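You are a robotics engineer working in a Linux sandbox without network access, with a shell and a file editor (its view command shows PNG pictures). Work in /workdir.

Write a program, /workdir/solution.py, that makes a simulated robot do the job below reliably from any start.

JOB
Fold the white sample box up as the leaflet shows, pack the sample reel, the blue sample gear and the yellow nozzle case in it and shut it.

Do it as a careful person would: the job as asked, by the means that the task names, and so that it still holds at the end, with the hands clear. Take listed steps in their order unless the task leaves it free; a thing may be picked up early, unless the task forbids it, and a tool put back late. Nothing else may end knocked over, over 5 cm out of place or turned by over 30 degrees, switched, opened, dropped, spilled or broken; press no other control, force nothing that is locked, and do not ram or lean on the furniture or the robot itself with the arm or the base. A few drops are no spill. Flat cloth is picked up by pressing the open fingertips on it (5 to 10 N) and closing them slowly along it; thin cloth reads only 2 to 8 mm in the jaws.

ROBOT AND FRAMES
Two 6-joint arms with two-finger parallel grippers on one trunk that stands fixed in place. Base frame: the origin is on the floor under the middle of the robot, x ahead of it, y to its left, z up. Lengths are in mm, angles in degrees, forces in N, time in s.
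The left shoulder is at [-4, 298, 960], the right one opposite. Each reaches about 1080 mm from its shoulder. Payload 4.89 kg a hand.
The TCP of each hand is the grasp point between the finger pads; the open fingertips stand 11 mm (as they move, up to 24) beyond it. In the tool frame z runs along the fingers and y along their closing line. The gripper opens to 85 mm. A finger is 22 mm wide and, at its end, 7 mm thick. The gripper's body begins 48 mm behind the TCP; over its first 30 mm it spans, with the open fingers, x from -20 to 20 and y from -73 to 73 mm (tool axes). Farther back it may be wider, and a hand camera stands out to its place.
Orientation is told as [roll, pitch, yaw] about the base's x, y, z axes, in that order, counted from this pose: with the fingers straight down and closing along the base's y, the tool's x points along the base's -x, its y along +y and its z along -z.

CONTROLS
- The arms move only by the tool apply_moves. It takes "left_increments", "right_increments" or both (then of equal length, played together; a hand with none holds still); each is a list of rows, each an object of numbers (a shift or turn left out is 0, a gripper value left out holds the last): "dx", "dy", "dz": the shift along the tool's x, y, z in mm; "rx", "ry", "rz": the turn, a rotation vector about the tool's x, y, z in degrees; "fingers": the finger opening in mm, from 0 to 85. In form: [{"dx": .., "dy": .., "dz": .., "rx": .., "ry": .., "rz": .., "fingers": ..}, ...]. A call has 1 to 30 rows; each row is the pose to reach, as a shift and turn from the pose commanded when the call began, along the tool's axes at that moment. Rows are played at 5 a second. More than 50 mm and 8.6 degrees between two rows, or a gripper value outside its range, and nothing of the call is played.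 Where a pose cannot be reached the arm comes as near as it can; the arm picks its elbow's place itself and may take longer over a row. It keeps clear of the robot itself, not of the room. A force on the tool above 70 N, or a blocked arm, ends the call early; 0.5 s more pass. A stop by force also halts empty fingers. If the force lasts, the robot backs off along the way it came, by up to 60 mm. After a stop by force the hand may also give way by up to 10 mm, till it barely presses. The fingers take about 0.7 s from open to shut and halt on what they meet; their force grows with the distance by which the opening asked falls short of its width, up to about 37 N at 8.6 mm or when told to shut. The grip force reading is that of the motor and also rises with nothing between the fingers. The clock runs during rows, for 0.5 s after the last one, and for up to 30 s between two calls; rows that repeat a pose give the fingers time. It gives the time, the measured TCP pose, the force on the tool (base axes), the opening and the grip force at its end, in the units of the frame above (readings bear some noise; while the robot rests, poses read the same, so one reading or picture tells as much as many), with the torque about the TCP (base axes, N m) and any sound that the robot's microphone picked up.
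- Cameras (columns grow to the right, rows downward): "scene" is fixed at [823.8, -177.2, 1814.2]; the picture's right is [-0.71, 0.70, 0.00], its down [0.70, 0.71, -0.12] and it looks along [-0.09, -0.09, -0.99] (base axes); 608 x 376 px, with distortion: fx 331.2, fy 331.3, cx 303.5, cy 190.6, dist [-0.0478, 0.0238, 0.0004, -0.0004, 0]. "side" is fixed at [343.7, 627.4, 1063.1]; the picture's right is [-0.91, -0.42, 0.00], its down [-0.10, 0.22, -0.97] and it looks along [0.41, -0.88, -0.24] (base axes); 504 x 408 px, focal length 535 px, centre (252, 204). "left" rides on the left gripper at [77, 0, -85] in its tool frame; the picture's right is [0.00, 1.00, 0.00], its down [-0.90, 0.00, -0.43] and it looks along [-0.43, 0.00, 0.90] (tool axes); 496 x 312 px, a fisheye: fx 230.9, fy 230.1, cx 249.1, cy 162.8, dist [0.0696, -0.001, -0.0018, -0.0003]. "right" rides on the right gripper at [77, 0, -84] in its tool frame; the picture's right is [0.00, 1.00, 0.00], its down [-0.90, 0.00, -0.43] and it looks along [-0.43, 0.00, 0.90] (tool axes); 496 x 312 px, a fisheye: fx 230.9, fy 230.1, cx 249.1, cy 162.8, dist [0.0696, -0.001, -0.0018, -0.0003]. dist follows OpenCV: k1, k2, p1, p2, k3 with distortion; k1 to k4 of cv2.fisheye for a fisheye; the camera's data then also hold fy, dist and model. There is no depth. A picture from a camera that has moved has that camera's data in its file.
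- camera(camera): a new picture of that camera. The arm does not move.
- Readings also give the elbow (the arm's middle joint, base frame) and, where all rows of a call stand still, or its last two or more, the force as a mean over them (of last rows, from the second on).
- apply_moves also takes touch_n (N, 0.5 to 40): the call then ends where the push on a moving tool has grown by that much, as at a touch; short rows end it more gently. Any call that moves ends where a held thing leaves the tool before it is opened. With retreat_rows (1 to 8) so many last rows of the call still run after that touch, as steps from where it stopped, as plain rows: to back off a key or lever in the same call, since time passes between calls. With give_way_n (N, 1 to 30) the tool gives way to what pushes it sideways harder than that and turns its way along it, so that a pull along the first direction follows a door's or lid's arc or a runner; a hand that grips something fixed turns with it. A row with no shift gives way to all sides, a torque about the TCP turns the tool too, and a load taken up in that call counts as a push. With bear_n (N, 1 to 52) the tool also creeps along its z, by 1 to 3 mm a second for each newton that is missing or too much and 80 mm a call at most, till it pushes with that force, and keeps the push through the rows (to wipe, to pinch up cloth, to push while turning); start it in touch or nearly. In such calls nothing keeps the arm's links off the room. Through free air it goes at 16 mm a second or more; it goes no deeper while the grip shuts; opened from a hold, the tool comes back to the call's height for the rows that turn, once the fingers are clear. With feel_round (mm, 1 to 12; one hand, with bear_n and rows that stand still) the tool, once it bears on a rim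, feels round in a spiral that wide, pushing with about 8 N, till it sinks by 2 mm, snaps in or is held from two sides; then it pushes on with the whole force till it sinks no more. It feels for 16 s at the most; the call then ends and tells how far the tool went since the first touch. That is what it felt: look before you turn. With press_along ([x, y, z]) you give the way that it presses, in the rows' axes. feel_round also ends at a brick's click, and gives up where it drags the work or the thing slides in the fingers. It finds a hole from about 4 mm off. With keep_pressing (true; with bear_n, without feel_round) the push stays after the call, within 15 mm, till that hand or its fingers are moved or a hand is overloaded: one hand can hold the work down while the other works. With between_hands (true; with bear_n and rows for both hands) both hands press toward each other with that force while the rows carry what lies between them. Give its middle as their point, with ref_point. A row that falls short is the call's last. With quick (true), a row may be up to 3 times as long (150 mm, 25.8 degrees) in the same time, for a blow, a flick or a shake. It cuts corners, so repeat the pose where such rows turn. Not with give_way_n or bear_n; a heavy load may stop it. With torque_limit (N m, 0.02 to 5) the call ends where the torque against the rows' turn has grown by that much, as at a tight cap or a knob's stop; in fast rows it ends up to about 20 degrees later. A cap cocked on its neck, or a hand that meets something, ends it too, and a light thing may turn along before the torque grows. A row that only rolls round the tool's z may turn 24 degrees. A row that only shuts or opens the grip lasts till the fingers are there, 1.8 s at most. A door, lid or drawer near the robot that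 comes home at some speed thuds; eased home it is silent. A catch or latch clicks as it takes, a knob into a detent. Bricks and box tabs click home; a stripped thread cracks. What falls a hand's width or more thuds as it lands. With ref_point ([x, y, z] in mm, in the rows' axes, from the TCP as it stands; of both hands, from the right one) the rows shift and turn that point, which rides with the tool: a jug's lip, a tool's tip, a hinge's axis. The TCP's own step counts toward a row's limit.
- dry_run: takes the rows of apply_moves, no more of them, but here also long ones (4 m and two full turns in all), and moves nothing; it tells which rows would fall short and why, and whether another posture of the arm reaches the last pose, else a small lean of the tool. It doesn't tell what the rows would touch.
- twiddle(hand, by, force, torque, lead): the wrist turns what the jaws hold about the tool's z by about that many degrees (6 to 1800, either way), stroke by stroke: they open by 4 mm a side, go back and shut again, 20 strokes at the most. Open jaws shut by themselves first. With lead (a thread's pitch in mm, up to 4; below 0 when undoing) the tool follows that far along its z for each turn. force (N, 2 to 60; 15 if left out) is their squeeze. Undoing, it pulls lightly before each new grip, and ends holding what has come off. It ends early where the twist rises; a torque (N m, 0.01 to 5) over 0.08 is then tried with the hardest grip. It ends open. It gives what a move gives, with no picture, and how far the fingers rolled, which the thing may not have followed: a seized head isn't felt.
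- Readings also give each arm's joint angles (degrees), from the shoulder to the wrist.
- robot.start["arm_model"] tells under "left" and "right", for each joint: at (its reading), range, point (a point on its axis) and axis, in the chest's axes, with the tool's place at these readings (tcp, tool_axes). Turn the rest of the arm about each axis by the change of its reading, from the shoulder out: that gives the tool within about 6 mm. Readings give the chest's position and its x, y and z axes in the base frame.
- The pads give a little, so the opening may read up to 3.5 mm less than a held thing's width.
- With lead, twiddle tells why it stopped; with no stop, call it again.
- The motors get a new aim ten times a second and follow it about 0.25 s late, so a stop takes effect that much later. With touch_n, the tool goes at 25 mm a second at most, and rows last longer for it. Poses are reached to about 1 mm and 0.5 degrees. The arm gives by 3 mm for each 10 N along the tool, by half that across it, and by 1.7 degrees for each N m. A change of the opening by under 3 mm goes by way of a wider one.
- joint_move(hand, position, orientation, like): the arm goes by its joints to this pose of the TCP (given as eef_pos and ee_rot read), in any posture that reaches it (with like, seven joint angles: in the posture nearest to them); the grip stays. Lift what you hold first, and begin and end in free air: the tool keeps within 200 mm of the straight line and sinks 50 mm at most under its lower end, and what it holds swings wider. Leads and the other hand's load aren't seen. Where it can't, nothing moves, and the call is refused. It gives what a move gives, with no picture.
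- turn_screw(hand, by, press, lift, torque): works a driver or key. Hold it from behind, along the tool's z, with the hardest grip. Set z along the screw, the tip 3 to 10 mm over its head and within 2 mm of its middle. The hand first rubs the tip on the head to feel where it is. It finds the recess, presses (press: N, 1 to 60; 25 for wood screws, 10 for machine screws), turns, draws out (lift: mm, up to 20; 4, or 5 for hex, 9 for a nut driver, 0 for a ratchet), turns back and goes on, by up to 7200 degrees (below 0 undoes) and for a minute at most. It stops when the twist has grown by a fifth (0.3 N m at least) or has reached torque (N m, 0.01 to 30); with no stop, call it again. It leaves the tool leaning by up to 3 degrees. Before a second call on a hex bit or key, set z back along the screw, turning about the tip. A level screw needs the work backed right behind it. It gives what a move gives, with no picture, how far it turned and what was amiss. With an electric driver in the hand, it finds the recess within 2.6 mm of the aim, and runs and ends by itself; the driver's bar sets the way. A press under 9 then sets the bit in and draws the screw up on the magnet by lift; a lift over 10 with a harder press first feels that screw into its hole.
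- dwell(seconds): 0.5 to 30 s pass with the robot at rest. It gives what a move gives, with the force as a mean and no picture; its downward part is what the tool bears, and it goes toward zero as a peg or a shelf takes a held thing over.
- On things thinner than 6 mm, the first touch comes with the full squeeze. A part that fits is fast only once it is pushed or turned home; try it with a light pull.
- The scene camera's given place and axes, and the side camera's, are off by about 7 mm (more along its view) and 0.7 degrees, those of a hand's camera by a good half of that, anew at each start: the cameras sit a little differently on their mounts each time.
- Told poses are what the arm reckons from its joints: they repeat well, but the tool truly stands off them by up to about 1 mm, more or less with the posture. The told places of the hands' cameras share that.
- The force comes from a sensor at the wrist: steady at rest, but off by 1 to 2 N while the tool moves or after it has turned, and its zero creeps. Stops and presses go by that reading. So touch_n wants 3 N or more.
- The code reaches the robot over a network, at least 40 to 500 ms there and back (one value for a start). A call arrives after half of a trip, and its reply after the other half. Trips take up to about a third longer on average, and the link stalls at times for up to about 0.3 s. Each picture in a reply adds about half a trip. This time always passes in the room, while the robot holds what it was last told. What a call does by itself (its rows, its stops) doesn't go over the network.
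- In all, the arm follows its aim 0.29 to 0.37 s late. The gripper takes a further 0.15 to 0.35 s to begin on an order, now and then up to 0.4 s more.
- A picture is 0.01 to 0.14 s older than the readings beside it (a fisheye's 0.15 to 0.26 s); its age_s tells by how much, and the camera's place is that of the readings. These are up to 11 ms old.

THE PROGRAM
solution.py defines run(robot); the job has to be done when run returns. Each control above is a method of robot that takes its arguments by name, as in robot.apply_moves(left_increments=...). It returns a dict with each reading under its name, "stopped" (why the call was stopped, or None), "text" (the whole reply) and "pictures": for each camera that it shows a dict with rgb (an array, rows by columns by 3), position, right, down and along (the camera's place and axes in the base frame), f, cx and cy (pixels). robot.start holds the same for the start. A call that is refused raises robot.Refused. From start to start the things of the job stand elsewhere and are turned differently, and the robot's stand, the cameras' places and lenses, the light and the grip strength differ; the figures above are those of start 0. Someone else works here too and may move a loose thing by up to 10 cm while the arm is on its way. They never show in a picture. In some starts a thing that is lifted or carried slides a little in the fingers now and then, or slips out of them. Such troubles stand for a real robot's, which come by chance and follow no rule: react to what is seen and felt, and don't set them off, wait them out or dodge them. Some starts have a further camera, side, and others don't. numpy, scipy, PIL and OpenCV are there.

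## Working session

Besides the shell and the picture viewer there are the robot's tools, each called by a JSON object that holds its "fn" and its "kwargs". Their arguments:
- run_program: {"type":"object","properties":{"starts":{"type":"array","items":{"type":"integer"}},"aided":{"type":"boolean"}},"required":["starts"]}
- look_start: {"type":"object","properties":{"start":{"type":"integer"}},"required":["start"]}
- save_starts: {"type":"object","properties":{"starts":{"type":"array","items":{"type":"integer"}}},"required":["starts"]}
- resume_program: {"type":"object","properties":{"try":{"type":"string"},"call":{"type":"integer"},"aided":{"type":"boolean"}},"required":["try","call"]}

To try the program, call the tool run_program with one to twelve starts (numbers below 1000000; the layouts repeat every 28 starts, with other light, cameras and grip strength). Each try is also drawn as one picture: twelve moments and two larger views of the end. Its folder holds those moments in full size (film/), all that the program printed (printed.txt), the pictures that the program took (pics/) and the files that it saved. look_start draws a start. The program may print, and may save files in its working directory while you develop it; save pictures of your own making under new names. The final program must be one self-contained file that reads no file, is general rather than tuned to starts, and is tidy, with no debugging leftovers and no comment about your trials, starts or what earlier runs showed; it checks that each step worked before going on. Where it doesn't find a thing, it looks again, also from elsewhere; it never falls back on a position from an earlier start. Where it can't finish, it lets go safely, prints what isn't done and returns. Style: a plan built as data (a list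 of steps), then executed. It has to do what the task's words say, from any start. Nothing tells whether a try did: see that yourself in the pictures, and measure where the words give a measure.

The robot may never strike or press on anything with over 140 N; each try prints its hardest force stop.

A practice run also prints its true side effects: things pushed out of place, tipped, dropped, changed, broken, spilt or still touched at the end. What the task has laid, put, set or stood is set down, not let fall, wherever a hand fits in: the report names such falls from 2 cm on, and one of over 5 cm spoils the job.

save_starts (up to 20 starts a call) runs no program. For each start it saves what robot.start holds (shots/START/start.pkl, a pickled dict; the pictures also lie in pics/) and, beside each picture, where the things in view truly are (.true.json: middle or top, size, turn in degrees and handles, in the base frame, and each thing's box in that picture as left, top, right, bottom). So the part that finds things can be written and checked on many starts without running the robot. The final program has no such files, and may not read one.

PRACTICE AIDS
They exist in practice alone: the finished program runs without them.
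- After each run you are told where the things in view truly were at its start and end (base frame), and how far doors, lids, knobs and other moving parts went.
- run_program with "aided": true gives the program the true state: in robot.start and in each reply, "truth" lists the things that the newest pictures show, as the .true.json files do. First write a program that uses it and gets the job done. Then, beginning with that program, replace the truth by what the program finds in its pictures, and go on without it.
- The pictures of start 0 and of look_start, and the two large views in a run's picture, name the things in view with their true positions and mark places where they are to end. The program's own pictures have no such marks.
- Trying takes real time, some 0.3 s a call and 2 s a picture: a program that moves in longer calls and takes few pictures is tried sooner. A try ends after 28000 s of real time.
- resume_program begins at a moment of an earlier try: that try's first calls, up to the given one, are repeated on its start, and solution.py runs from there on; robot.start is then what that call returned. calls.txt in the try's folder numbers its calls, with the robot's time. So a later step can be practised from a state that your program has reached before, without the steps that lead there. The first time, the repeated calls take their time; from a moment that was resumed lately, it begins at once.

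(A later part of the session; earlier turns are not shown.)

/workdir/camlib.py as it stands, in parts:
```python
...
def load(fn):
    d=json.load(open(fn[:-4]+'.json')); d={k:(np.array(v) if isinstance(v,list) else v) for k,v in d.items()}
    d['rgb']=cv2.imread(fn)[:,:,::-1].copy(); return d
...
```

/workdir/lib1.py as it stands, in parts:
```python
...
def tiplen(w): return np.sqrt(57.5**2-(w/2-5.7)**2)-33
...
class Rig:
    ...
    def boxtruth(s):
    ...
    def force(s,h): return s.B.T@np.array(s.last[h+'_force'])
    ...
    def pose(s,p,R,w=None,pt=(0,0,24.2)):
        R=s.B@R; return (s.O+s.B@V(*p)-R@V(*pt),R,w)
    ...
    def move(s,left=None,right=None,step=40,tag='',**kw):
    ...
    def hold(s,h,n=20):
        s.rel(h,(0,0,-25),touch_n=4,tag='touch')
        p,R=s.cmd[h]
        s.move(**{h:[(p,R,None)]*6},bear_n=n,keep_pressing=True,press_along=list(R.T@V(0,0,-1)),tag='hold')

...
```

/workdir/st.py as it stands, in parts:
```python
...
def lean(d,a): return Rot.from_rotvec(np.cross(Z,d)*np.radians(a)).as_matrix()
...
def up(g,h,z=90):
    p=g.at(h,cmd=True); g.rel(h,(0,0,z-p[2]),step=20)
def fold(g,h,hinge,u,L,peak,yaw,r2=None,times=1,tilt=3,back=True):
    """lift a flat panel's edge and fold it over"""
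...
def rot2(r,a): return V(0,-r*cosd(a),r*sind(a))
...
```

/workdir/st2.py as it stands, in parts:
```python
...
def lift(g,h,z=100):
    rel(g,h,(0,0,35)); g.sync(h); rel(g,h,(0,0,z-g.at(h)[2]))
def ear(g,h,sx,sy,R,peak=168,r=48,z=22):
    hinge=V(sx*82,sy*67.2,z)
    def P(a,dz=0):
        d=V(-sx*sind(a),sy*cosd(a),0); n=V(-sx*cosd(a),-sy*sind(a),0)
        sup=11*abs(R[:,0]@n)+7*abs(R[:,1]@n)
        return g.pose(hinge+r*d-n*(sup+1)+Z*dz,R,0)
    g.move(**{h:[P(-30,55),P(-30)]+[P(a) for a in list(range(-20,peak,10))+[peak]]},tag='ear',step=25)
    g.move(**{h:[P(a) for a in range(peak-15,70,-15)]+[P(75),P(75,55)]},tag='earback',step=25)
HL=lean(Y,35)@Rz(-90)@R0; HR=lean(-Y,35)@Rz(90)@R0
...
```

```bash
cd /workdir && grep -hE '(LS|RS)=1[456][0-9]' -A1 runs/00[6-9]*/log.txt runs/010*/log.txt | cut -c1-190 | tail -40
```

```text
[30] dwell t=99.4 L [43.1, 50.0, 6.6] F[0.8, 0.2, 29.7] w0.0 R [-56.0, -24.6, 24.1] F[-2.8, 0.7, 4.8] w0.0 | LS=145 LF=-16 LB=-16 [720.0, -31.0, 741.0] 1.0 0
[31] back t=102.8 L [43.1, 50.0, 6.6] F[-0.1, 0.2, 30.1] w0.0 R [-150.7, -24.7, 19.8] F[0.7, -0.1, -0.2] w0.0 | LS=81 LF=-3 LB=-3 [720.0, -31.0, 741.0] 1.0 0
--
[2] dwell t=107.2 L [38.8, 50.0, 6.7] F[0.2, 0.2, 30.3] w0.0 R [-58.2, -19.6, 27.0] F[-2.6, 1.0, 2.7] w0.0 | LS=144 LF=-14 LB=-14 [720.0, -31.0, 741.0] 1.0 0
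[3] back t=109.9 L [38.9, 50.0, 6.7] F[0.1, 0.4, 30.5] w0.0 R [-110.8, -19.5, 39.6] F[0.8, -0.1, 0.2] w0.0 | LS=84 LF=-3 LB=-3 [720.0, -31.0, 741.0] 1.0 0
[5] dwell t=143.5 L [38.9, 50.0, 6.7] F[0.5, -0.0, 30.2] w0.0 R [-58.4, -20.2, 27.4] F[-1.4, 0.2, 2.6] w0.0 | LS=144 LF=-13 LB=-13 [720.0, -31.0, 741.0] 1.0 0
[6] back t=146.3 L [38.9, 50.0, 6.7] F[0.2, 0.8, 30.2] w0.0 R [-110.5, -19.9, 39.6] F[0.3, -0.1, 0.0] w0.0 | LS=85 LF=-3 LB=-3 [720.0, -31.0, 741.0] 1.0 0
[8] dwell t=150.6 L [38.9, 50.0, 6.7] F[1.1, 0.5, 29.9] w0.0 R [-55.2, -19.9, 22.4] F[-5.3, -1.0, 4.8] w0.0 | LS=151 LF=-31 LB=-31 [720.0, -31.0, 741.0] 1.0 0
[9] back t=153.6 L [38.9, 50.0, 6.7] F[0.3, 0.4, 29.8] w0.0 R [-110.2, -20.1, 39.5] F[0.7, -0.1, 0.0] w0.0 | LS=88 LF=-12 LB=-12 [720.0, -31.0, 741.0] 1.0 0
[11] dwell t=158.1 L [38.9, 50.0, 6.7] F[0.5, 0.7, 29.6] w0.0 R [-52.7, -19.9, 16.8] F[-2.5, -0.2, 4.1] w0.0 | LS=159 LF=-64 LB=-64 [720.0, -31.0, 741.0] 1.0 0
[12] back t=161.2 L [38.9, 50.0, 6.7] F[0.3, 0.5, 29.5] w0.0 R [-112.2, -20.3, 39.0] F[0.4, 0.3, 0.0] w0.0 | LS=92 LF=-30 LB=-30 [720.0, -31.0, 741.0] 1.0 0
[14] dwell t=165.8 L [39.0, 50.0, 6.7] F[1.3, 0.6, 29.0] w0.0 R [-51.4, -19.8, 13.8] F[-4.2, -0.3, 9.5] w0.0 | LS=164 LF=-76 LB=-80 [720.0, -31.0, 741.0] 1.0 0
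[15] back t=169.1 L [38.9, 50.0, 6.7] F[0.0, 0.6, 29.6] w0.0 R [-113.5, -20.0, 37.9] F[0.3, 0.2, 0.2] w0.0 | LS=95 LF=-38 LB=-40 [720.0, -31.0, 741.0] 1.0 0
[17] dwell t=173.9 L [39.0, 49.9, 6.7] F[-0.6, 0.7, 30.6] w0.0 R [-50.8, -19.9, 12.0] F[-9.0, -0.9, 18.5] w0.0 | LS=166 LF=-81 LB=-82 [720.0, -31.0, 741.0] 1.0 0
[18] back t=177.2 L [39.1, 49.9, 6.7] F[-1.8, 1.3, 31.9] w0.0 R [-108.6, -19.8, 40.6] F[0.6, -0.1, 0.4] w0.0 | LS=98 LF=-43 LB=-44 [720.0, -31.0, 741.0] 1.0 0
--
[11] over t=22.9 L [2.2, 49.2, 5.7] F[3.1, 0.2, 29.3] w41.3 R [-57.2, -25.1, 26.9] F[-10.5, -1.0, 7.9] w0.0 | LS=141 LF=-6 LB=-45 [644.0, -17.0, 741.0] 4.0 0
[12] back t=24.9 L [1.7, 49.2, 5.4] F[-1.3, 1.2, 30.6] w42.1 R [-104.2, -25.7, 39.0] F[0.1, -0.0, -0.1] w0.0 | LS=80 LF=-1 LB=-20 [644.0, -17.0, 741.0] 4.0 0
[13] over t=28.1 L [2.5, 49.3, 5.7] F[3.0, 1.2, 29.3] w40.5 R [-56.3, -25.2, 26.4] F[-8.3, -0.6, 4.7] w0.0 | LS=142 LF=-9 LB=-48 [644.0, -17.0, 741.0] 4.0 0
[14] back t=30.2 L [1.9, 49.1, 5.6] F[-1.9, 1.7, 30.0] w41.3 R [-104.3, -25.3, 39.2] F[-0.9, 0.4, 0.1] w0.0 | LS=82 LF=-0 LB=-22 [644.0, -17.0, 741.0] 4.0 0
--
[23] over t=47.3 L [-1.5, 48.7, 5.5] F[-6.7, 2.4, 30.9] w41.3 R [58.3, -25.2, 27.9] F[8.7, 0.1, 5.0] w0.0 | LS=82 RS=140 RF=-3 LB=-22 RB=-43 [644.0, -18.0, 741.0] 4.0 0
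[24] back t=49.3 L [-1.1, 48.7, 5.5] F[-4.4, 1.9, 30.3] w41.6 R [104.6, -25.0, 38.7] F[-0.8, 0.9, -0.3] w0.0 | LS=82 RS=80 RF=-1 LB=-22 RB=-18 [644.0, -18.0, 741.0] 4.0 0
[25] over t=51.8 L [-1.5, 48.7, 5.5] F[-6.2, 1.4, 30.4] w41.3 R [58.3, -25.1, 28.0] F[5.2, 0.4, 5.9] w0.0 | LS=82 RS=140 RF=-3 LB=-22 RB=-43 [644.0, -18.0, 741.0] 4.0 0
[26] back t=53.8 L [-1.2, 48.8, 5.4] F[-4.5, 1.0, 30.8] w41.6 R [104.4, -25.1, 38.2] F[-0.4, 0.2, -0.4] w0.0 | LS=82 RS=80 RF=-1 LB=-22 RB=-19 [644.0, -18.0, 741.0] 4.0 0
```

```bash
cd /workdir
cat >> st2.py <<'E'
def B1(g,peak=165):
    g.boxtruth()
    lift(g,'right'); g.go('right',(0,-160,100),R0)
    g.go('left',(0,20,110),HL)
    hold(g,'left',(0,10),HL,0); g.boxtruth()
    for sx in (1,-1): ear(g,'right',sx,-1,R0,peak)
    g.boxtruth(); h='right'; x=0
    fold(g,h,(x,-127.6),-Y,52,100,90,back=False)
    g.go(h,(0,-185,45)); g.go(h,(0,-190,60),lean(-Y,15)@R0,36)
def B2(g,x=0,top=87,d=22):
    g.boxtruth(); h='right'; w=36
    def P(p,w=w,l=15): return g.pose(p,lean(-Y,l)@R0,w,(0,w/2+5,tiplen(w)-2))
    def Q(z,w,l,y=-70.5): return g.pose((x,y,z),lean(-Y,l)@R0,w,(0,-w/2,tiplen(w)))
    H0=V(x,-69.5,.5)
    def L(a,b): return H0+rot2(58,a)+rot2(d,a+b)+rot2(2.5,a+b-90)
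    g.move(**{h:[P((x,-170,42)),P((x,-170,d)),P((x,-128,d))]},step=10)
    B=lambda a:np.interp(a,[0,30,65],[95,90,72])
    for A in (30,60,75,top): g.move(**{h:[P(L(a,B(a))) for a in np.linspace(A-(25 if A<70 else 8),A,5)]},tag=f'a{A}')
    for b in (85,95,105,115,125): g.move(**{h:[P(L(top,b-5)),P(L(top,b))]},tag=f'b{b}')
    for z,w,l in ((32,30,10),(26,26,6),(22,20,2),(22,12,0),(22,7,0)):
        for i in range(2):
            if g.move(**{h:[Q(z,w,l)]*3},step=5): break
        if g.force(h)[2]>20: return
E
cat > solution.py <<'E'
import sys,os
sys.path.insert(0,'/workdir')
from st2 import *
def run(robot):
    g=Rig(robot); B1(g); log('B1 done',g.n); B2(g)
E
```

```text
(no output)
```

{"fn": "resume_program", "kwargs": {"try": "019_start12", "call": 36, "aided": true}}

```text
start 12: the program ran to its end; ended at 159 s after 36 calls; force stops 0; side effects: kit box is still touched; picture: runs/021_start12/film.png
truly, at the start (base frame, mm): white sample box middle [642.0, -18.0, 741.0], turned 4.0 degrees; sample reel middle [638.0, -388.0, 749.0], turned 19.0 degrees; white sample box inside top [642.0, -16.0, 742.0], turned 4.0 degrees; blue sample gear middle [738.0, -288.0, 748.0], turned -67.0 degrees; yellow nozzle case middle [559.0, -415.0, 748.0], turned 78.0 degrees; white sample box left back ear middle [529.0, 71.0, 741.0], turned to 0.0 degrees (shut 90.0, open 0.0); white sample box left side middle [534.0, -24.0, 741.0], turned to -0.0 degrees (shut 90.0, open 0.0); white sample box back wall middle [635.0, 78.0, 741.0], turned to -0.0 degrees (shut 90.0, open 0.0); white sample box left lid wing middle [532.0, 168.0, 741.0], turned to 0.0 degrees (shut 90.0, open 0.0); white sample box lid middle [630.0, 171.0, 741.0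], turned to 0.0 degrees (shut 90.0, open 0.0); white sample box left front ear middle [541.0, -121.0, 741.0], turned to -0.0 degrees (shut 90.0, open 0.0); white sample box front wall middle [648.0, -114.0, 741.0], turned to -0.0 degrees (shut 90.0, open 0.0); white sample box right back ear middle [743.0, 85.0, 741.0], turned to 0.0 degrees (shut 90.0, open 0.0); white sample box right side middle [749.0, -11.0, 741.0], turned to -0.0 degrees (shut 90.0, open 0.0); white sample box wall top middle [650.0, -142.0, 741.0], turned to -0.0 degrees (shut 90.0, open 0.0); white sample box right lid wing middle [727.0, 181.0, 741.0], turned to 0.0 degrees (shut 90.0, open 0.0)
truly, at the end (base frame, mm): white sample box middle [645.0, -18.0, 741.0], turned 3.0 degrees; sample reel middle [638.0, -388.0, 749.0], turned 19.0 degrees; white sample box inside top [645.0, -17.0, 742.0], turned 3.0 degrees; blue sample gear middle [738.0, -288.0, 748.0], turned -67.0 degrees; yellow nozzle case middle [559.0, -415.0, 748.0], turned 78.0 degrees; white sample box front wall middle [650.0, -114.0, 741.0], turned to 0.4 degrees (shut 90.0, open 0.0); white sample box right front ear middle [710.0, -86.0, 775.0], turned to 81.8 degrees (shut 90.0, open 0.0); white sample box left front ear middle [589.0, -93.0, 774.0], turned to 81.0 degrees (shut 90.0, open 0.0); white sample box wall top middle [652.0, -143.0, 741.0], turned to -0.4 degrees (shut 90.0, open 0.0); white sample box back wall middle [640.0, 78.0, 741.0], turned to 0.2 degrees (shut 90.0, open 0.0); white sample box right back ear middle [703.0, 56.0, 774.0], turned to 83.4 degrees (shut 90.0, open 0.0); white sample box left back ear middle [580.0, 50.0, 774.0], turned to 82.1 degrees (shut 90.0, open 0.0); white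 sample box inner wall middle [653.0, -162.0, 761.0], turned to 48.8 degrees (shut 90.0, open 0.0); white sample box right side middle [734.0, -13.0, 766.0], turned to 72.7 degrees (shut 90.0, open 0.0); white sample box left side middle [557.0, -23.0, 767.0], turned to 74.2 degrees (shut 90.0, open 0.0); white sample box lid middle [635.0, 170.0, 741.0], turned to -0.2 degrees (shut 90.0, open 0.0)
truly, parts that move: white sample box left back ear turns from 90 (shut) to 0 (open) degrees: 0 at the start, 0 to 82.2 on the way, 82.1 at the end; white sample box left side turns from 90 (shut) to 0 (open) degrees: -0 at the start, -0 to 74.4 on the way, 74.2 at the end; white sample box back wall turns from 90 (shut) to 0 (open) degrees: -0 at the start, -0 to 0.2 on the way, 0.2 at the end; white sample box left lid wing turns from 90 (shut) to 0 (open) degrees: 0 at the start, 0 to 0 on the way, 0 at the end; white sample box lid turns from 90 (shut) to 0 (open) degrees: 0 at the start, -0.2 to 0 on the way, -0.2 at the end; white sample box left front ear turns from 90 (shut) to 0 (open) degrees: -0 at the start, -9.1 to 158.3 on the way, 81 at the end; white sample box front wall turns from 90 (shut) to 0 (open) degrees: -0 at the start, -0.1 to 14.2 on the way, 0.4 at the end; white sample box right back ear turns from 90 (shut) to 0 (open) degrees: 0 at the start, 0 to 83.5 on the way, 83.4 at the end
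```

```bash
cd /workdir && ./ll 24 290 | sed 's/L \[.*R \[/R [/; s/LB=.. RB=..//' | cut -c1-150
```

```text
/workdir/runs/021_start12/
[11] earback t=113.0 R [-37.7, -90.4, 77.6] F[-3.5, -4.2, 2.2] w0.0 | LS=74 RS=73 LF=81 RF=82  [644.0, -18.0, 741.0] 3.0 0
box [644.  -18.4 740. ] 3.15
edge 49.0 51.2 [-0.2 -6.4  3.9] -2.6
[18] lift t=127.1 R [0.1, -161.4, 37.2] F[-0.4, -1.9, 1.1] w0.0 | LS=74 RS=73 LF=81 RF=82  WT=13 IW=52 [645.0, -18.0, 741.0] 3.0 0
[19] over t=128.7 R [0.1, -130.4, 40.2] F[-1.5, -2.0, 0.8] w0.0 | LS=74 RS=73 LF=81 RF=82  FW=4 WT=12 IW=88 [645.0, -18.0, 741.0] 3.0 0
[20]  t=129.9 R [0.8, -185.0, 45.5] F[-0.1, 0.2, -0.1] w0.0 | LS=74 RS=73 LF=81 RF=82  FW=0 WT=1 IW=42 [645.0, -18.0, 741.0] 3.0 0
[21]  t=133.1 R [0.6, -190.1, 60.0] F[-3.7, -4.7, 0.4] w35.9 | LS=74 RS=73 LF=81 RF=82  FW=0 WT=1 IW=42 [645.0, -18.0, 741.0] 3.0 0
B1 done 21
box [645.  -17.5 740. ] 3.28
[22]  t=136.5 R [0.3, -150.4, 13.8] F[-5.2, -8.0, 4.6] w40.5 | LS=74 RS=73 LF=81 RF=82  IW=56 [645.0, -18.0, 741.0] 3.0 0
[23] a30 t=138.3 R [-0.1, -132.4, 40.1] F[-4.0, -4.9, 0.1] w36.7 | LS=74 RS=73 LF=81 RF=82  FW=1 WT=4 IW=58 [645.0, -18.0, 741.0] 3.0 0
[24] a60 t=140.1 R [-0.0, -106.4, 58.9] F[-3.8, -6.2, 1.7] w36.5 | LS=74 RS=73 LF=81 RF=82  FW=9 WT=8 IW=76 [645.0, -18.0, 741.0] 3.0 0
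[25] a75 t=141.9 R [0.1, -89.5, 61.1] F[-3.1, -7.0, 1.3] w36.7 | LS=74 RS=73 LF=81 RF=82  FW=14 WT=10 IW=88 [645.0, -18.0, 741.0] 3.0 0
[26] a87 t=143.7 R [-0.1, -74.4, 59.4] F[-3.3, -5.3, 1.0] w36.5 | LS=74 RS=73 LF=81 RF=82  IW=49 [645.0, -18.0, 741.0] 3.0 0
[27] b85 t=145.1 R [0.3, -72.7, 54.6] F[-4.2, -4.7, 0.4] w36.5 | LS=74 RS=73 LF=81 RF=82  IW=49 [645.0, -18.0, 741.0] 3.0 0
[28] b95 t=146.3 R [0.2, -72.2, 50.8] F[-4.0, -4.8, 0.2] w36.5 | LS=74 RS=73 LF=81 RF=82  IW=49 [645.0, -18.0, 741.0] 3.0 0
[29] b105 t=147.4 R [0.1, -71.6, 47.0] F[-3.7, -5.0, 0.5] w36.5 | LS=74 RS=73 LF=81 RF=82  IW=49 [645.0, -18.0, 741.0] 3.0 0
[30] b115 t=148.7 R [0.1, -73.3, 43.2] F[-3.6, -4.8, 0.7] w36.5 | LS=74 RS=73 LF=81 RF=82  IW=49 [645.0, -18.0, 741.0] 3.0 0
[31] b125 t=149.8 R [-0.4, -74.2, 39.5] F[-3.7, -4.8, 1.2] w36.5 | LS=74 RS=73 LF=81 RF=82  IW=49 [645.0, -18.0, 741.0] 3.0 0
[32]  t=152.0 R [-0.3, -56.4, 33.8] F[-3.3, -4.6, 0.4] w30.0 | LS=74 RS=73 LF=81 RF=82  IW=49 [645.0, -18.0, 741.0] 3.0 0
[33]  t=153.6 R [-0.2, -57.6, 27.2] F[-3.4, -4.8, 1.0] w25.9 | LS=74 RS=73 LF=81 RF=82  IW=49 [645.0, -18.0, 741.0] 3.0 0
[34]  t=155.6 R [-0.1, -60.7, 22.0] F[-4.4, -3.8, 1.1] w20.0 | LS=74 RS=73 LF=81 RF=82  IW=49 [645.0, -18.0, 741.0] 3.0 0
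[35]  t=157.0 R [0.2, -64.3, 21.9] F[-3.6, -4.2, 1.0] w11.9 | LS=74 RS=73 LF=81 RF=82  IW=49 [645.0, -18.0, 741.0] 3.0 0
[36]  t=159.0 R [-0.6, -67.0, 21.7] F[-3.8, -4.1, 1.0] w7.3 | LS=74 RS=73 LF=81 RF=82  IW=49 [645.0, -18.0, 741.0] 3.0 0
```

```bash
cd /workdir
cat >> st2.py <<'E'
def B1b(g):
    g.boxtruth(); h='right'; x=0; R=lean(-Y,3)@Rz(90)@R0; pt=(-11,0,24.2); H0=V(x,-69.5,-.5)
    P=lambda p:g.pose(p,R,0,pt)
    g.move(**{h:[P((x,-175,60))]})
    g.move(**{h:[P((x,-175,42)),P((x,-175,20)),P((x,-128,20))]},step=10)
    def L(a,b,d=21): return H0+rot2(58,a)+rot2(d,a+b)+rot2(1,a+b-90)
    B=lambda a:np.interp(a,[0,30,70],[98,95,78])
    for A in (30,60,84): g.move(**{h:[P(L(a,B(a))) for a in np.linspace(A-24,A,5)]},tag=f'a{A}')
    g.move(**{h:[P(L(84,b)) for b in (85,92,100)]},tag='level')
    g.move(**{h:[P(L(84,75)),P(L(65,60)),P(L(45,45)),P((x,-140,62))]},step=10)
def B2(g,x=0,top=85,d=24):
    g.boxtruth(); h='right'; w=38
    def P(p,w=w,l=15): return g.pose(p,lean(-Y,l)@R0,w,(0,w/2+5,tiplen(w)-2))
    def Q(z,w,l,y=-70.5): return g.pose((x,y,z),lean(-Y,l)@R0,w,(0,-w/2,tiplen(w)))
    H0=V(x,-69.5,.5)
    def L(a,b): return H0+rot2(58,a)+rot2(d,a+b)+rot2(2.5,a+b-90)
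    g.move(**{h:[P((x,-140,62))]})
    g.move(**{h:[P(L(40,50))]},step=8)
    B=lambda a:np.interp(a,[40,85],[50,72])
    for A in (55,70,top): g.move(**{h:[P(L(a,B(a))) for a in np.linspace(A-10,A,3)]},tag=f'a{A}')
    for a,b in ((top,85),(top,97),(top+3,107),(top+5,117),(top+5,127)): g.move(**{h:[P(L(a,b-5)),P(L(a,b))]},tag=f'b{b}')
    for z,w,l in ((32,30,10),(26,26,6),(22,20,2),(22,12,0),(22,7,0)):
        for i in range(2):
            if g.move(**{h:[Q(z,w,l)]*3},step=5): break
        if g.force(h)[2]>20: return
E
cat > solution.py <<'E'
import sys,os
sys.path.insert(0,'/workdir')
from st2 import *
def run(robot):
    g=Rig(robot); B1b(g); log('B1 done',g.n); B2(g)
E
```

```text
(no output)
```

{"fn": "resume_program", "kwargs": {"try": "021_start12", "call": 56, "aided": true}}

```text
start 12: the program ran to its end; ended at 163 s after 18 calls; force stops 0; side effects: kit box is still touched; kit box front is still touched; kit box inner is still touched; picture: runs/022_start12/film.png
truly, at the start (base frame, mm): white sample box middle [642.0, -18.0, 741.0], turned 4.0 degrees; sample reel middle [638.0, -388.0, 749.0], turned 19.0 degrees; white sample box inside top [642.0, -16.0, 742.0], turned 4.0 degrees; blue sample gear middle [738.0, -288.0, 748.0], turned -67.0 degrees; yellow nozzle case middle [559.0, -415.0, 748.0], turned 78.0 degrees; white sample box left back ear middle [529.0, 71.0, 741.0], turned to 0.0 degrees (shut 90.0, open 0.0); white sample box left side middle [534.0, -24.0, 741.0], turned to -0.0 degrees (shut 90.0, open 0.0); white sample box back wall middle [635.0, 78.0, 741.0], turned to -0.0 degrees (shut 90.0, open 0.0); white sample box left lid wing middle [532.0, 168.0, 741.0], turned to 0.0 degrees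 (shut 90.0, open 0.0); white sample box lid middle [630.0, 171.0, 741.0], turned to 0.0 degrees (shut 90.0, open 0.0); white sample box left front ear middle [541.0, -121.0, 741.0], turned to -0.0 degrees (shut 90.0, open 0.0); white sample box front wall middle [648.0, -114.0, 741.0], turned to -0.0 degrees (shut 90.0, open 0.0); white sample box right back ear middle [743.0, 85.0, 741.0], turned to 0.0 degrees (shut 90.0, open 0.0); white sample box right side middle [749.0, -11.0, 741.0], turned to -0.0 degrees (shut 90.0, open 0.0); white sample box wall top middle [650.0, -142.0, 741.0], turned to -0.0 degrees (shut 90.0, open 0.0); white sample box right lid wing middle [727.0, 181.0, 741.0], turned to 0.0 degrees (shut 90.0, open 0.0)
truly, at the end (base frame, mm): white sample box middle [645.0, -18.0, 741.0], turned 3.0 degrees; sample reel middle [638.0, -388.0, 749.0], turned 19.0 degrees; white sample box inside top [645.0, -17.0, 742.0], turned 3.0 degrees; blue sample gear middle [738.0, -288.0, 748.0], turned -67.0 degrees; yellow nozzle case middle [559.0, -415.0, 748.0], turned 78.0 degrees; white sample box wall top middle [649.0, -86.0, 796.0], turned to 4.9 degrees (shut 90.0, open 0.0); white sample box inner wall middle [648.0, -59.0, 795.0], turned to 91.5 degrees (shut 90.0, open 0.0); white sample box front wall middle [649.0, -87.0, 768.0], turned to 91.7 degrees (shut 90.0, open 0.0); white sample box right front ear middle [704.0, -75.0, 770.0], turned to 104.5 degrees (shut 90.0, open 0.0); white sample box left front ear middle [593.0, -81.0, 770.0], turned to 104.3 degrees (shut 90.0, open 0.0); white sample box right back ear middle [697.0, 56.0, 770.0], turned to 83.4 degrees (shut 90.0, open 0.0); white sample box left back ear middle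 [585.0, 50.0, 770.0], turned to 82.1 degrees (shut 90.0, open 0.0); white sample box back wall middle [640.0, 78.0, 741.0], turned to 0.2 degrees (shut 90.0, open 0.0); white sample box right side middle [729.0, -13.0, 767.0], turned to 84.0 degrees (shut 90.0, open 0.0); white sample box left side middle [562.0, -23.0, 767.0], turned to 83.9 degrees (shut 90.0, open 0.0); white sample box lid middle [634.0, 170.0, 741.0], turned to -0.2 degrees (shut 90.0, open 0.0)
truly, parts that move: white sample box left back ear turns from 90 (shut) to 0 (open) degrees: 0 at the start, 0 to 82.2 on the way, 82.1 at the end; white sample box left side turns from 90 (shut) to 0 (open) degrees: -0 at the start, -0 to 83.9 on the way, 83.9 at the end; white sample box back wall turns from 90 (shut) to 0 (open) degrees: -0 at the start, -0 to 0.2 on the way, 0.2 at the end; white sample box left lid wing turns from 90 (shut) to 0 (open) degrees: 0 at the start, 0 to 0 on the way, 0 at the end; white sample box lid turns from 90 (shut) to 0 (open) degrees: 0 at the start, -0.2 to 0 on the way, -0.2 at the end; white sample box left front ear turns from 90 (shut) to 0 (open) degrees: -0 at the start, -9.1 to 158.3 on the way, 104.3 at the end; white sample box front wall turns from 90 (shut) to 0 (open) degrees: -0 at the start, -0 to 92.8 on the way, 91.7 at the end; white sample box right back ear turns from 90 (shut) to 0 (open) degrees: 0 at the start, 0 to 83.5 on the way, 83.4 at the end
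```

```bash
cd /workdir && ./ll 26 290 | sed 's/L \[.*R \[/R [/; s/LB=.. RB=..//' | cut -c1-125
```

```text
/workdir/runs/022_start12/
box [645.  -17.5 740. ] 3.28
[1]  t=131.1 R [-0.1, -186.1, 59.5] F[-1.2, -0.1, -0.6] w0.0 | LS=74 RS=73 LF=81 RF=82  FW=0 WT=1 IW=42 [645.0, -18.0, 741.0]
[2]  t=133.9 R [-0.3, -139.5, 18.9] F[0.5, -3.0, 0.2] w0.0 | LS=74 RS=73 LF=81 RF=82  FW=3 WT=8 IW=79 [645.0, -18.0, 741.0] 3
[3] a30 t=135.7 R [-0.0, -119.7, 45.3] F[1.4, -3.3, 0.1] w0.0 | LS=74 RS=73 LF=81 RF=82  FW=33 WT=10 IW=82 [645.0, -18.0, 741
[4] a60 t=137.5 R [0.2, -93.5, 62.2] F[-0.9, -1.3, 1.2] w0.0 | LS=74 RS=73 LF=81 RF=82  FW=63 WT=8 IW=70 [645.0, -18.0, 741.0
[5] a84 t=139.3 R [0.1, -66.7, 64.1] F[-1.6, -0.6, 2.1] w0.0 | LS=75 RS=73 LF=98 RF=99  FW=88 WT=6 IW=63 [645.0, -18.0, 741.0
[6] level t=140.8 R [0.1, -64.5, 61.4] F[-3.4, 1.5, 13.2] w0.0 | LS=76 RS=75 LF=102 RF=104  FW=90 WT=6 IW=70 [645.0, -18.0, 7
[7]  t=143.7 R [0.1, -151.3, 61.4] F[-0.0, -0.3, -0.2] w0.0 | LS=76 RS=76 LF=81 RF=82  FW=45 WT=2 IW=44 [645.0, -18.0, 741.0]
B1 done 7
box [645.  -17.8 740. ] 3.3
[8]  t=147.8 R [0.2, -161.9, 52.8] F[-3.6, -4.9, 0.5] w38.1 | LS=76 RS=76 LF=81 RF=82  FW=45 WT=2 IW=44 [645.0, -18.0, 741.0]
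[9]  t=150.1 R [-0.1, -138.9, 52.4] F[-3.6, -5.2, 0.7] w38.1 | LS=76 RS=76 LF=81 RF=82  FW=45 WT=2 IW=44 [645.0, -18.0, 741.0
[10] a55 t=151.4 R [0.0, -119.3, 62.1] F[-3.8, -5.7, 0.0] w38.1 | LS=76 RS=76 LF=81 RF=82  FW=60 WT=2 IW=46 [645.0, -18.0, 74
[11] a70 t=152.8 R [0.2, -97.3, 64.1] F[-4.1, -5.8, 1.1] w38.1 | LS=76 RS=75 LF=85 RF=85  FW=74 WT=3 IW=51 [645.0, -18.0, 741
[12] a85 t=154.2 R [0.2, -76.7, 60.5] F[-2.7, -5.7, 1.8] w38.1 | LS=76 RS=76 LF=94 RF=94  FW=88 WT=4 IW=58 [645.0, -18.0, 741
[13] b85 t=155.4 R [0.1, -74.1, 57.1] F[-5.3, -4.9, 4.6] w38.1 | LS=77 RS=77 LF=96 RF=97  FW=89 WT=5 IW=66 [645.0, -18.0, 741
[14] b97 t=156.6 R [0.3, -72.5, 54.9] F[-6.5, -4.4, 10.2] w38.3 | LS=78 RS=78 LF=99 RF=99  FW=90 WT=6 IW=71 [645.0, -18.0, 74
[15] b107 t=157.8 R [0.2, -69.7, 52.3] F[-7.2, -3.5, 16.5] w39.2 | LS=80 RS=80 LF=103 RF=104  FW=93 WT=7 IW=73 [645.0, -18.0,
[16] b117 t=159.0 R [0.4, -69.2, 51.2] F[-9.1, -7.1, 24.0] w39.2 | LS=80 RS=80 LF=104 RF=105  FW=93 WT=10 IW=73 [645.0, -18.0
[17] b127 t=160.2 R [0.4, -69.6, 50.0] F[-9.9, -3.0, 29.4] w40.0 | LS=81 RS=81 LF=105 RF=105  FW=93 WT=10 IW=75 [645.0, -18.0
[18]  t=162.8 R [0.6, -54.2, 46.9] F[-10.4, -0.9, 29.5] w34.8 | LS=84 RS=84 LF=104 RF=104  FW=92 WT=5 IW=91 [645.0, -18.0, 74
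```

```bash
cd /workdir
python3 - <<'E'
import json,glob
for s in range(28):
    T={}
    for f in glob.glob(f'/workdir/shots/{s}/pics/*.true.json'):
        for t in json.load(open(f))['things']: T[t['name']]=t
    b=T['white sample box']; print(s,b['centre'][:2],b['yaw'],b['size'],[ [int(v) for v in T[k]['centre'][:2]] for k in ('sample reel','blue sample gear','yellow nozzle case') if k in T])
E
cat > solution.py <<'E'
import sys,os
sys.path.insert(0,'/workdir')
from st2 import *
def run(robot):
    g=Rig(robot); g.boxtruth()
    g.move(left=g.pose((0,220,200),R0,0))
    g.move(right=g.pose((0,-120,200),HR,0))
    hold(g,'right',(0,-30),HR,0)
    for sx,pk in ((-1,160),(1,168)):
        fold(g,'left',(sx*81,20),sx*X,53.3,pk,0,times=4); up(g,'left'); g.boxtruth()
    g.pic('scene')
    for sx in (1,-1): ear(g,'left',sx,1,R0,r=45)
E
sed -i 's/P(-30,55),P(-30)\]+\[P(a) for a in list(range(-20,peak,10))/P(-55,55),P(-55)]+[P(a) for a in list(range(-40,peak,10))/' st2.py
```

```text
0 [754.0, -116.0] -15.0 [162.0, 139.0, 2.0] [[952, -486], [769, -385], [662, -515]]
1 [617.0, -129.0] -1.0 [162.0, 139.0, 2.0] [[731, -285], [712, -389], [574, -248]]
2 [767.0, -145.0] 14.0 [162.0, 139.0, 2.0] [[628, -406], [758, -446], [930, -309]]
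3 [751.0, -21.0] 0.0 [162.0, 139.0, 2.0] [[830, -321], [833, -453], [681, -349]]
4 [715.0, -31.0] 0.0 [162.0, 139.0, 2.0] [[645, -273], [653, -363], [777, -313]]
5 [598.0, -60.0] -29.0 [162.0, 139.0, 2.0] [[887, -350], [582, -373], [803, -314]]
6 [657.0, -94.0] -17.0 [162.0, 139.0, 2.0] [[835, -221], [707, -461], [595, -351]]
7 [638.0, -203.0] 5.0 [162.0, 139.0, 2.0] [[776, -510], [680, -468], [569, -452]]
8 [622.0, 62.0] -163.0 [162.0, 139.0, 2.0] [[577, -367], [733, -313], [805, -290]]
9 [731.0, -24.0] 38.0 [162.0, 139.0, 2.0] [[808, -445], [757, -269], [722, -352]]
10 [529.0, -54.0] -26.0 [162.0, 139.0, 2.0] [[465, -275], [697, -252], [592, -370]]
11 [690.0, -83.0] 25.0 [162.0, 139.0, 2.0] [[769, -286], [593, -385], [669, -333]]
12 [642.0, -18.0] 4.0 [162.0, 139.0, 2.0] [[638, -388], [738, -288], [559, -415]]
13 [716.0, 22.0] -25.0 [162.0, 139.0, 2.0] [[779, -300], [805, -451], [594, -267]]
14 [762.0, -26.0] -2.0 [162.0, 139.0, 2.0] [[791, -405], [653, -257], [894, -229]]
15 [727.0, -42.0] -16.0 [162.0, 139.0, 2.0] [[772, -371], [845, -455], [754, -490]]
16 [587.0, 29.0] -12.0 [162.0, 139.0, 2.0] [[532, -205], [670, -217], [538, -295]]
17 [840.0, -56.0] 13.0 [162.0, 139.0, 2.0] [[748, -330], [861, -301], [791, -517]]
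18 [595.0, -104.0] 5.0 [162.0, 139.0, 2.0] [[519, -365], [706, -430], [443, -364]]
19 [579.0, 38.0] 7.0 [162.0, 139.0, 2.0] [[651, -262], [535, -208], [645, -388]]
20 [751.0, -145.0] -39.0 [162.0, 139.0, 2.0] [[948, -385], [853, -378], [773, -437]]
21 [801.0, 49.0] 165.0 [162.0, 139.0, 2.0] [[725, -369], [637, -309], [626, -403]]
22 [597.0, -5.0] -31.0 [162.0, 139.0, 2.0] [[685, -415], [613, -248], [775, -181]]
23 [676.0, -134.0] 18.0 [162.0, 139.0, 2.0] [[598, -359], [439, -247], [530, -455]]
24 [794.0, -13.0] -27.0 [162.0, 139.0, 2.0] [[845, -372], [810, -244], [751, -412]]
25 [565.0, -65.0] 1.0 [162.0, 139.0, 2.0] [[756, -215], [714, -330], [643, -399]]
26 [727.0, 52.0] 16.0 [162.0, 139.0, 2.0] [[822, -246], [595, -231], [709, -267]]
27 [725.0, -83.0] 4.0 [162.0, 139.0, 2.0] [[993, -263], [847, -302], [621, -404]]
```

{"fn": "run_program", "kwargs": {"starts": [4,40], "aided": true}}

```text
start 4: the program ran to its end; ended at 115 s after 48 calls; force stops 1, the hardest at 70 N; side effects: kit box is still touched; picture: runs/023_start4/film.png
truly, at the start (base frame, mm): white sample box middle [715.0, -31.0, 741.0], turned 0.0 degrees; sample reel middle [645.0, -273.0, 749.0], turned 44.0 degrees; white sample box inside top [715.0, -29.0, 742.0], turned 0.0 degrees; blue sample gear middle [653.0, -363.0, 748.0], turned -143.0 degrees; yellow nozzle case middle [777.0, -313.0, 748.0], turned -64.0 degrees; white sample box left back ear middle [608.0, 65.0, 741.0], turned to 0.0 degrees (shut 90.0, open 0.0); white sample box back wall middle [715.0, 66.0, 741.0], turned to -0.0 degrees (shut 90.0, open 0.0); white sample box left lid wing middle [618.0, 162.0, 741.0], turned to 0.0 degrees (shut 90.0, open 0.0); white sample box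 lid middle [715.0, 158.0, 741.0], turned to 0.0 degrees (shut 90.0, open 0.0); white sample box left side middle [607.0, -30.0, 741.0], turned to -0.0 degrees (shut 90.0, open 0.0); white sample box lid flap middle [716.0, 246.0, 741.0], turned to 0.0 degrees (shut 90.0, open 0.0); white sample box right back ear middle [822.0, 65.0, 741.0], turned to 0.0 degrees (shut 90.0, open 0.0); white sample box right lid wing middle [813.0, 161.0, 741.0], turned to 0.0 degrees (shut 90.0, open 0.0); white sample box left front ear middle [608.0, -127.0, 741.0], turned to -0.0 degrees (shut 90.0, open 0.0); white sample box right side middle [823.0, -31.0, 741.0], turned to -0.0 degrees (shut 90.0, open 0.0); white sample box front wall middle [715.0, -127.0, 741.0], turned to -0.0 degrees (shut 90.0, open 0.0)
truly, at the end (base frame, mm): white sample box middle [753.0, -86.0, 741.0], turned -2.0 degrees; sample reel middle [645.0, -273.0, 749.0], turned 44.0 degrees; white sample box inside top [753.0, -85.0, 742.0], turned -2.0 degrees; blue sample gear middle [653.0, -363.0, 748.0], turned -143.0 degrees; yellow nozzle case middle [777.0, -313.0, 748.0], turned -64.0 degrees; white sample box left side middle [671.0, -83.0, 768.0], turned to 87.7 degrees (shut 90.0, open 0.0); white sample box left back ear middle [684.0, 10.0, 768.0], turned to 21.7 degrees (shut 90.0, open 0.0); white sample box back wall middle [756.0, 10.0, 741.0], turned to 0.0 degrees (shut 90.0, open 0.0); white sample box left lid wing middle [660.0, 109.0, 741.0], turned to 0.1 degrees (shut 90.0, open 0.0); white sample box front wall middle [750.0, -182.0, 741.0], turned to 0.0 degrees (shut 90.0, open 0.0); white sample box left front ear middle [658.0, -178.0, 767.0], turned to -21.1 degrees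 (shut 90.0, open 0.0); white sample box lid middle [758.0, 103.0, 741.0], turned to -0.0 degrees (shut 90.0, open 0.0); white sample box wall top middle [749.0, -211.0, 741.0], turned to 0.0 degrees (shut 90.0, open 0.0); white sample box right side middle [860.0, -89.0, 741.0], turned to 0.0 degrees (shut 90.0, open 0.0); white sample box right back ear middle [863.0, 7.0, 741.0], turned to 0.0 degrees (shut 90.0, open 0.0); white sample box inner wall middle [749.0, -239.0, 741.0], turned to 0.0 degrees (shut 90.0, open 0.0)
truly, parts that move: white sample box left back ear turns from 90 (shut) to 0 (open) degrees: 0 at the start, -38.2 to 30.7 on the way, 21.7 at the end; white sample box back wall turns from 90 (shut) to 0 (open) degrees: -0 at the start, -0 to 0.1 on the way, 0 at the end; white sample box left lid wing turns from 90 (shut) to 0 (open) degrees: 0 at the start, 0 to 0.1 on the way, 0.1 at the end; white sample box lid turns from 90 (shut) to 0 (open) degrees: 0 at the start, -0.1 to 0 on the way, -0 at the end; white sample box left side turns from 90 (shut) to 0 (open) degrees: -0 at the start, -0 to 153.6 on the way, 87.7 at the end; white sample box lid flap turns from 90 (shut) to 0 (open) degrees: 0 at the start, 0 to 0 on the way, 0 at the end; white sample box right back ear turns from 90 (shut) to 0 (open) degrees: 0 at the start, 0 to 0.1 on the way, 0 at the end; white sample box right lid wing turns from 90 (shut) to 0 (open) degrees: 0 at the start, 0 to 0 on the way, 0 at the end

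start 40: the program ran to its end; ended at 105 s after 42 calls; force stops 0; side effects: kit box is still touched; picture: runs/023_start40/film.png
truly, at the start (base frame, mm): white sample box middle [642.0, -18.0, 741.0], turned 4.0 degrees; sample reel middle [638.0, -388.0, 749.0], turned 19.0 degrees; white sample box inside top [642.0, -16.0, 742.0], turned 4.0 degrees; blue sample gear middle [738.0, -288.0, 748.0], turned -67.0 degrees; yellow nozzle case middle [559.0, -415.0, 748.0], turned 78.0 degrees; white sample box left side middle [534.0, -24.0, 741.0], turned to -0.0 degrees (shut 90.0, open 0.0); white sample box left back ear middle [529.0, 71.0, 741.0], turned to 0.0 degrees (shut 90.0, open 0.0); white sample box back wall middle [635.0, 78.0, 741.0], turned to -0.0 degrees (shut 90.0, open 0.0); white sample box left front ear middle [541.0, -121.0, 741.0], turned to -0.0 degrees (shut 90.0, open 0.0); white sample box left lid wing middle [532.0, 168.0, 741.0], turned to 0.0 degrees (shut 90.0, open 0.0); white sample box front wall middle [648.0, -114.0, 741.0], turned to -0.0 degrees (shut 90.0, open 0.0); white sample box lid middle [630.0, 171.0, 741.0], turned to 0.0 degrees (shut 90.0, open 0.0); white sample box wall top middle [650.0, -142.0, 741.0], turned to -0.0 degrees (shut 90.0, open 0.0); white sample box right side middle [749.0, -11.0, 741.0], turned to -0.0 degrees (shut 90.0, open 0.0); white sample box right back ear middle [743.0, 85.0, 741.0], turned to 0.0 degrees (shut 90.0, open 0.0); white sample box inner wall middle [651.0, -171.0, 741.0], turned to -0.0 degrees (shut 90.0, open 0.0)
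truly, at the end (base frame, mm): white sample box middle [644.0, -18.0, 741.0], turned 3.0 degrees; sample reel middle [638.0, -388.0, 749.0], turned 19.0 degrees; white sample box inside top [644.0, -16.0, 742.0], turned 3.0 degrees; blue sample gear middle [738.0, -288.0, 748.0], turned -67.0 degrees; yellow nozzle case middle [559.0, -415.0, 748.0], turned 78.0 degrees; white sample box front wall middle [650.0, -114.0, 741.0], turned to 0.0 degrees (shut 90.0, open 0.0); white sample box left back ear middle [584.0, 49.0, 771.0], turned to 85.4 degrees (shut 90.0, open 0.0); white sample box wall top middle [651.0, -142.0, 741.0], turned to -0.0 degrees (shut 90.0, open 0.0); white sample box right side middle [728.0, -13.0, 767.0], turned to 84.5 degrees (shut 90.0, open 0.0); white sample box left side middle [560.0, -22.0, 767.0], turned to 82.4 degrees (shut 90.0, open 0.0); white sample box back wall middle [639.0, 78.0, 741.0], turned to 0.0 degrees (shut 90.0, open 0.0); white sample box left front ear middle [553.0, -117.0, 765.0], turned to -25.3 degrees (shut 90.0, open 0.0); white sample box right front ear middle [750.0, -102.0, 765.0], turned to -36.8 degrees (shut 90.0, open 0.0); white sample box inner wall middle [653.0, -171.0, 741.0], turned to -0.0 degrees (shut 90.0, open 0.0); white sample box right back ear middle [696.0, 55.0, 770.0], turned to 85.5 degrees (shut 90.0, open 0.0); white sample box lid middle [634.0, 171.0, 741.0], turned to -0.0 degrees (shut 90.0, open 0.0)
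truly, parts that move: white sample box left side turns from 90 (shut) to 0 (open) degrees: -0 at the start, -0 to 155.4 on the way, 82.4 at the end; white sample box left back ear turns from 90 (shut) to 0 (open) degrees: 0 at the start, -45.5 to 165.5 on the way, 85.4 at the end; white sample box back wall turns from 90 (shut) to 0 (open) degrees: -0 at the start, -0 to 0.2 on the way, 0 at the end; white sample box left front ear turns from 90 (shut) to 0 (open) degrees: -0 at the start, -45.6 to -0 on the way, -25.3 at the end; white sample box left lid wing turns from 90 (shut) to 0 (open) degrees: 0 at the start, 0 to 0 on the way, 0 at the end; white sample box front wall turns from 90 (shut) to 0 (open) degrees: -0 at the start, -0 to -0 on the way, 0 at the end; white sample box lid turns from 90 (shut) to 0 (open) degrees: 0 at the start, -0.1 to 0 on the way, -0 at the end; white sample box wall top turns from 90 (shut) to 0 (open) degrees: -0 at the start, -0 to -0 on the way, -0 at the end
```

```bash
cd /workdir && for d in runs/023* runs/024*; do echo $d; grep -E 'over|back|ear|reach' $d/log.txt | sed 's/t=.*L \[.*\] F\(.*\) w.* R \[.*| /\1 /; s/\[[0-9.]*, [-0-9.]*, 74.*//' | cut -c1-100; done
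```

```text
runs/023_start4
[13] over [-8.9, 1.9, 11.7] LS=151 LF=-26 LB=-26 
[14] back [0.0, -0.8, -0.3] LS=78 LF=-16 LB=-16 
[15] over [-8.2, 0.3, 8.8] LS=153 LF=-35 LB=-35 
[16] back [0.6, 0.1, -0.1] LS=82 LF=-19 LB=-19 
[17] over [-7.1, 1.4, 7.2] LS=154 LF=-38 LB=-38 
[18] back [0.5, -0.1, -0.3] LS=86 LF=-20 LB=-20 
[19] over [-5.2, 0.7, 8.0] LS=154 LF=-38 LB=-38 
[20] back [0.2, -0.4, -0.6] LS=87 LF=-21 LB=-21 
[34] over [-0.3, 0.9, -0.4] LS=87 LF=-21 LB=-21 
[35] back [-0.5, -0.0, -0.3] LS=87 LF=-21 LB=-21 
[36] over [-0.0, 0.2, -0.3] LS=87 LF=-21 LB=-21 
[37] back [-0.3, 0.3, -1.0] LS=87 LF=-21 LB=-21 
[38] over [0.2, 0.3, -0.4] LS=87 LF=-21 LB=-21 
[39] back [-0.5, -0.3, -0.5] LS=87 LF=-21 LB=-21 
[40] over [0.4, 0.4, -0.3] LS=87 LF=-21 LB=-21 
[41] back [0.2, -0.1, -0.5] LS=87 LF=-21 LB=-21 
[44] ear [-0.1, 0.2, -1.2] LS=87 LF=-21 LB=-21 
[45] earback [-0.3, 0.3, -0.7] LS=87 LF=-21 LB=-21 
[46] ear [-0.7, 0.9, -0.8] LS=90 LF=-21 LB=31 
[47] ear [0.3, 0.1, -1.1] LS=88 LF=-21 LB=22 
[48] earback [0.6, -0.3, -0.5] LS=88 LF=-21 LB=22 
runs/023_start40
[12] over [-9.9, 2.5, 9.6] LS=152 LF=-28 LB=-28 
[13] back [0.3, 0.2, -0.4] LS=79 LF=-17 LB=-17 
[14] over [-8.1, 1.4, 9.3] LS=154 LF=-40 LB=-40 
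[15] back [0.1, 0.4, -0.3] LS=83 LF=-24 LB=-24 
[16] over [-5.6, 2.5, 7.1] LS=155 LF=-45 LB=-45 
[17] back [0.1, 0.4, -0.3] LS=86 LF=-25 LB=-25 
[18] over [-5.2, 0.4, 6.6] LS=155 LF=-46 LB=-46 
[19] back [-0.3, -0.2, -0.3] LS=88 LF=-25 LB=-25 
[28] over [7.6, 1.1, 16.6] LS=88 RS=154 LF=-25 RF=-35 LB=-25 RB=-35 
[29] back [-0.5, -0.5, 0.1] LS=88 RS=83 LF=-25 RF=-30 LB=-25 RB=-30 
[30] over [3.5, 1.7, 6.5] LS=88 RS=162 LF=-25 RF=-68 LB=-25 RB=-68 
[31] back [-0.8, -0.2, -0.4] LS=88 RS=86 LF=-25 RF=-34 LB=-25 RB=-34 
[32] over [2.7, 2.1, 7.5] LS=88 RS=162 LF=-25 RF=-72 LB=-25 RB=-74 
[33] back [-0.4, -0.7, 0.3] LS=88 RS=89 LF=-25 RF=-36 LB=-25 RB=-37 
[34] over [3.7, -0.6, 6.8] LS=88 RS=162 LF=-25 RF=-72 LB=-25 RB=-74 
[35] back [-0.4, 0.2, -0.3] LS=88 RS=92 LF=-25 RF=-37 LB=-25 RB=-38 
[38] ear [-1.3, 0.2, -0.1] LS=88 RS=84 LF=-25 RF=-37 LB=-25 RB=166 
[39] earback [-0.1, -0.4, -0.3] LS=88 RS=84 LF=-25 RF=-37 RB=86 
[40] ear [-0.3, 0.4, -0.2] LS=84 RS=84 LF=-25 RF=-37 LB=148 RB=86 
[41] ear [0.1, -0.0, -0.3] LS=82 RS=84 LF=-25 RF=-37 LB=166 RB=86 
[42] earback [-0.7, -0.7, -0.5] LS=82 RS=84 LF=-25 RF=-37 LB=85 RB=86 
runs/024*grep: runs/024*/log.txt: No such file or directory
```

```bash
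cd /workdir && grep -E 'CLEAR|^\[2[0-6]\]' runs/023_start4/log.txt | cut -c1-330
```

```text
[20] back t=46.8 L [-104.2, 20.0, 40.7] F[0.2, -0.4, -0.6] w0.0 R [2.8, -29.9, 7.2] F[-1.5, 0.2, 30.7] w0.0 | LS=87 LF=-21 LB=-21 [718.0, -31.0, 741.0] 0.0 0
[21]  t=48.3 L [-104.5, 20.6, 90.5] F[-1.0, -0.3, -0.4] w0.0 R [2.9, -29.9, 7.2] F[-1.2, -0.2, 30.7] w0.0 | LS=87 LF=-21 LB=-21 [718.0, -31.0, 741.0] 0.0 0
```

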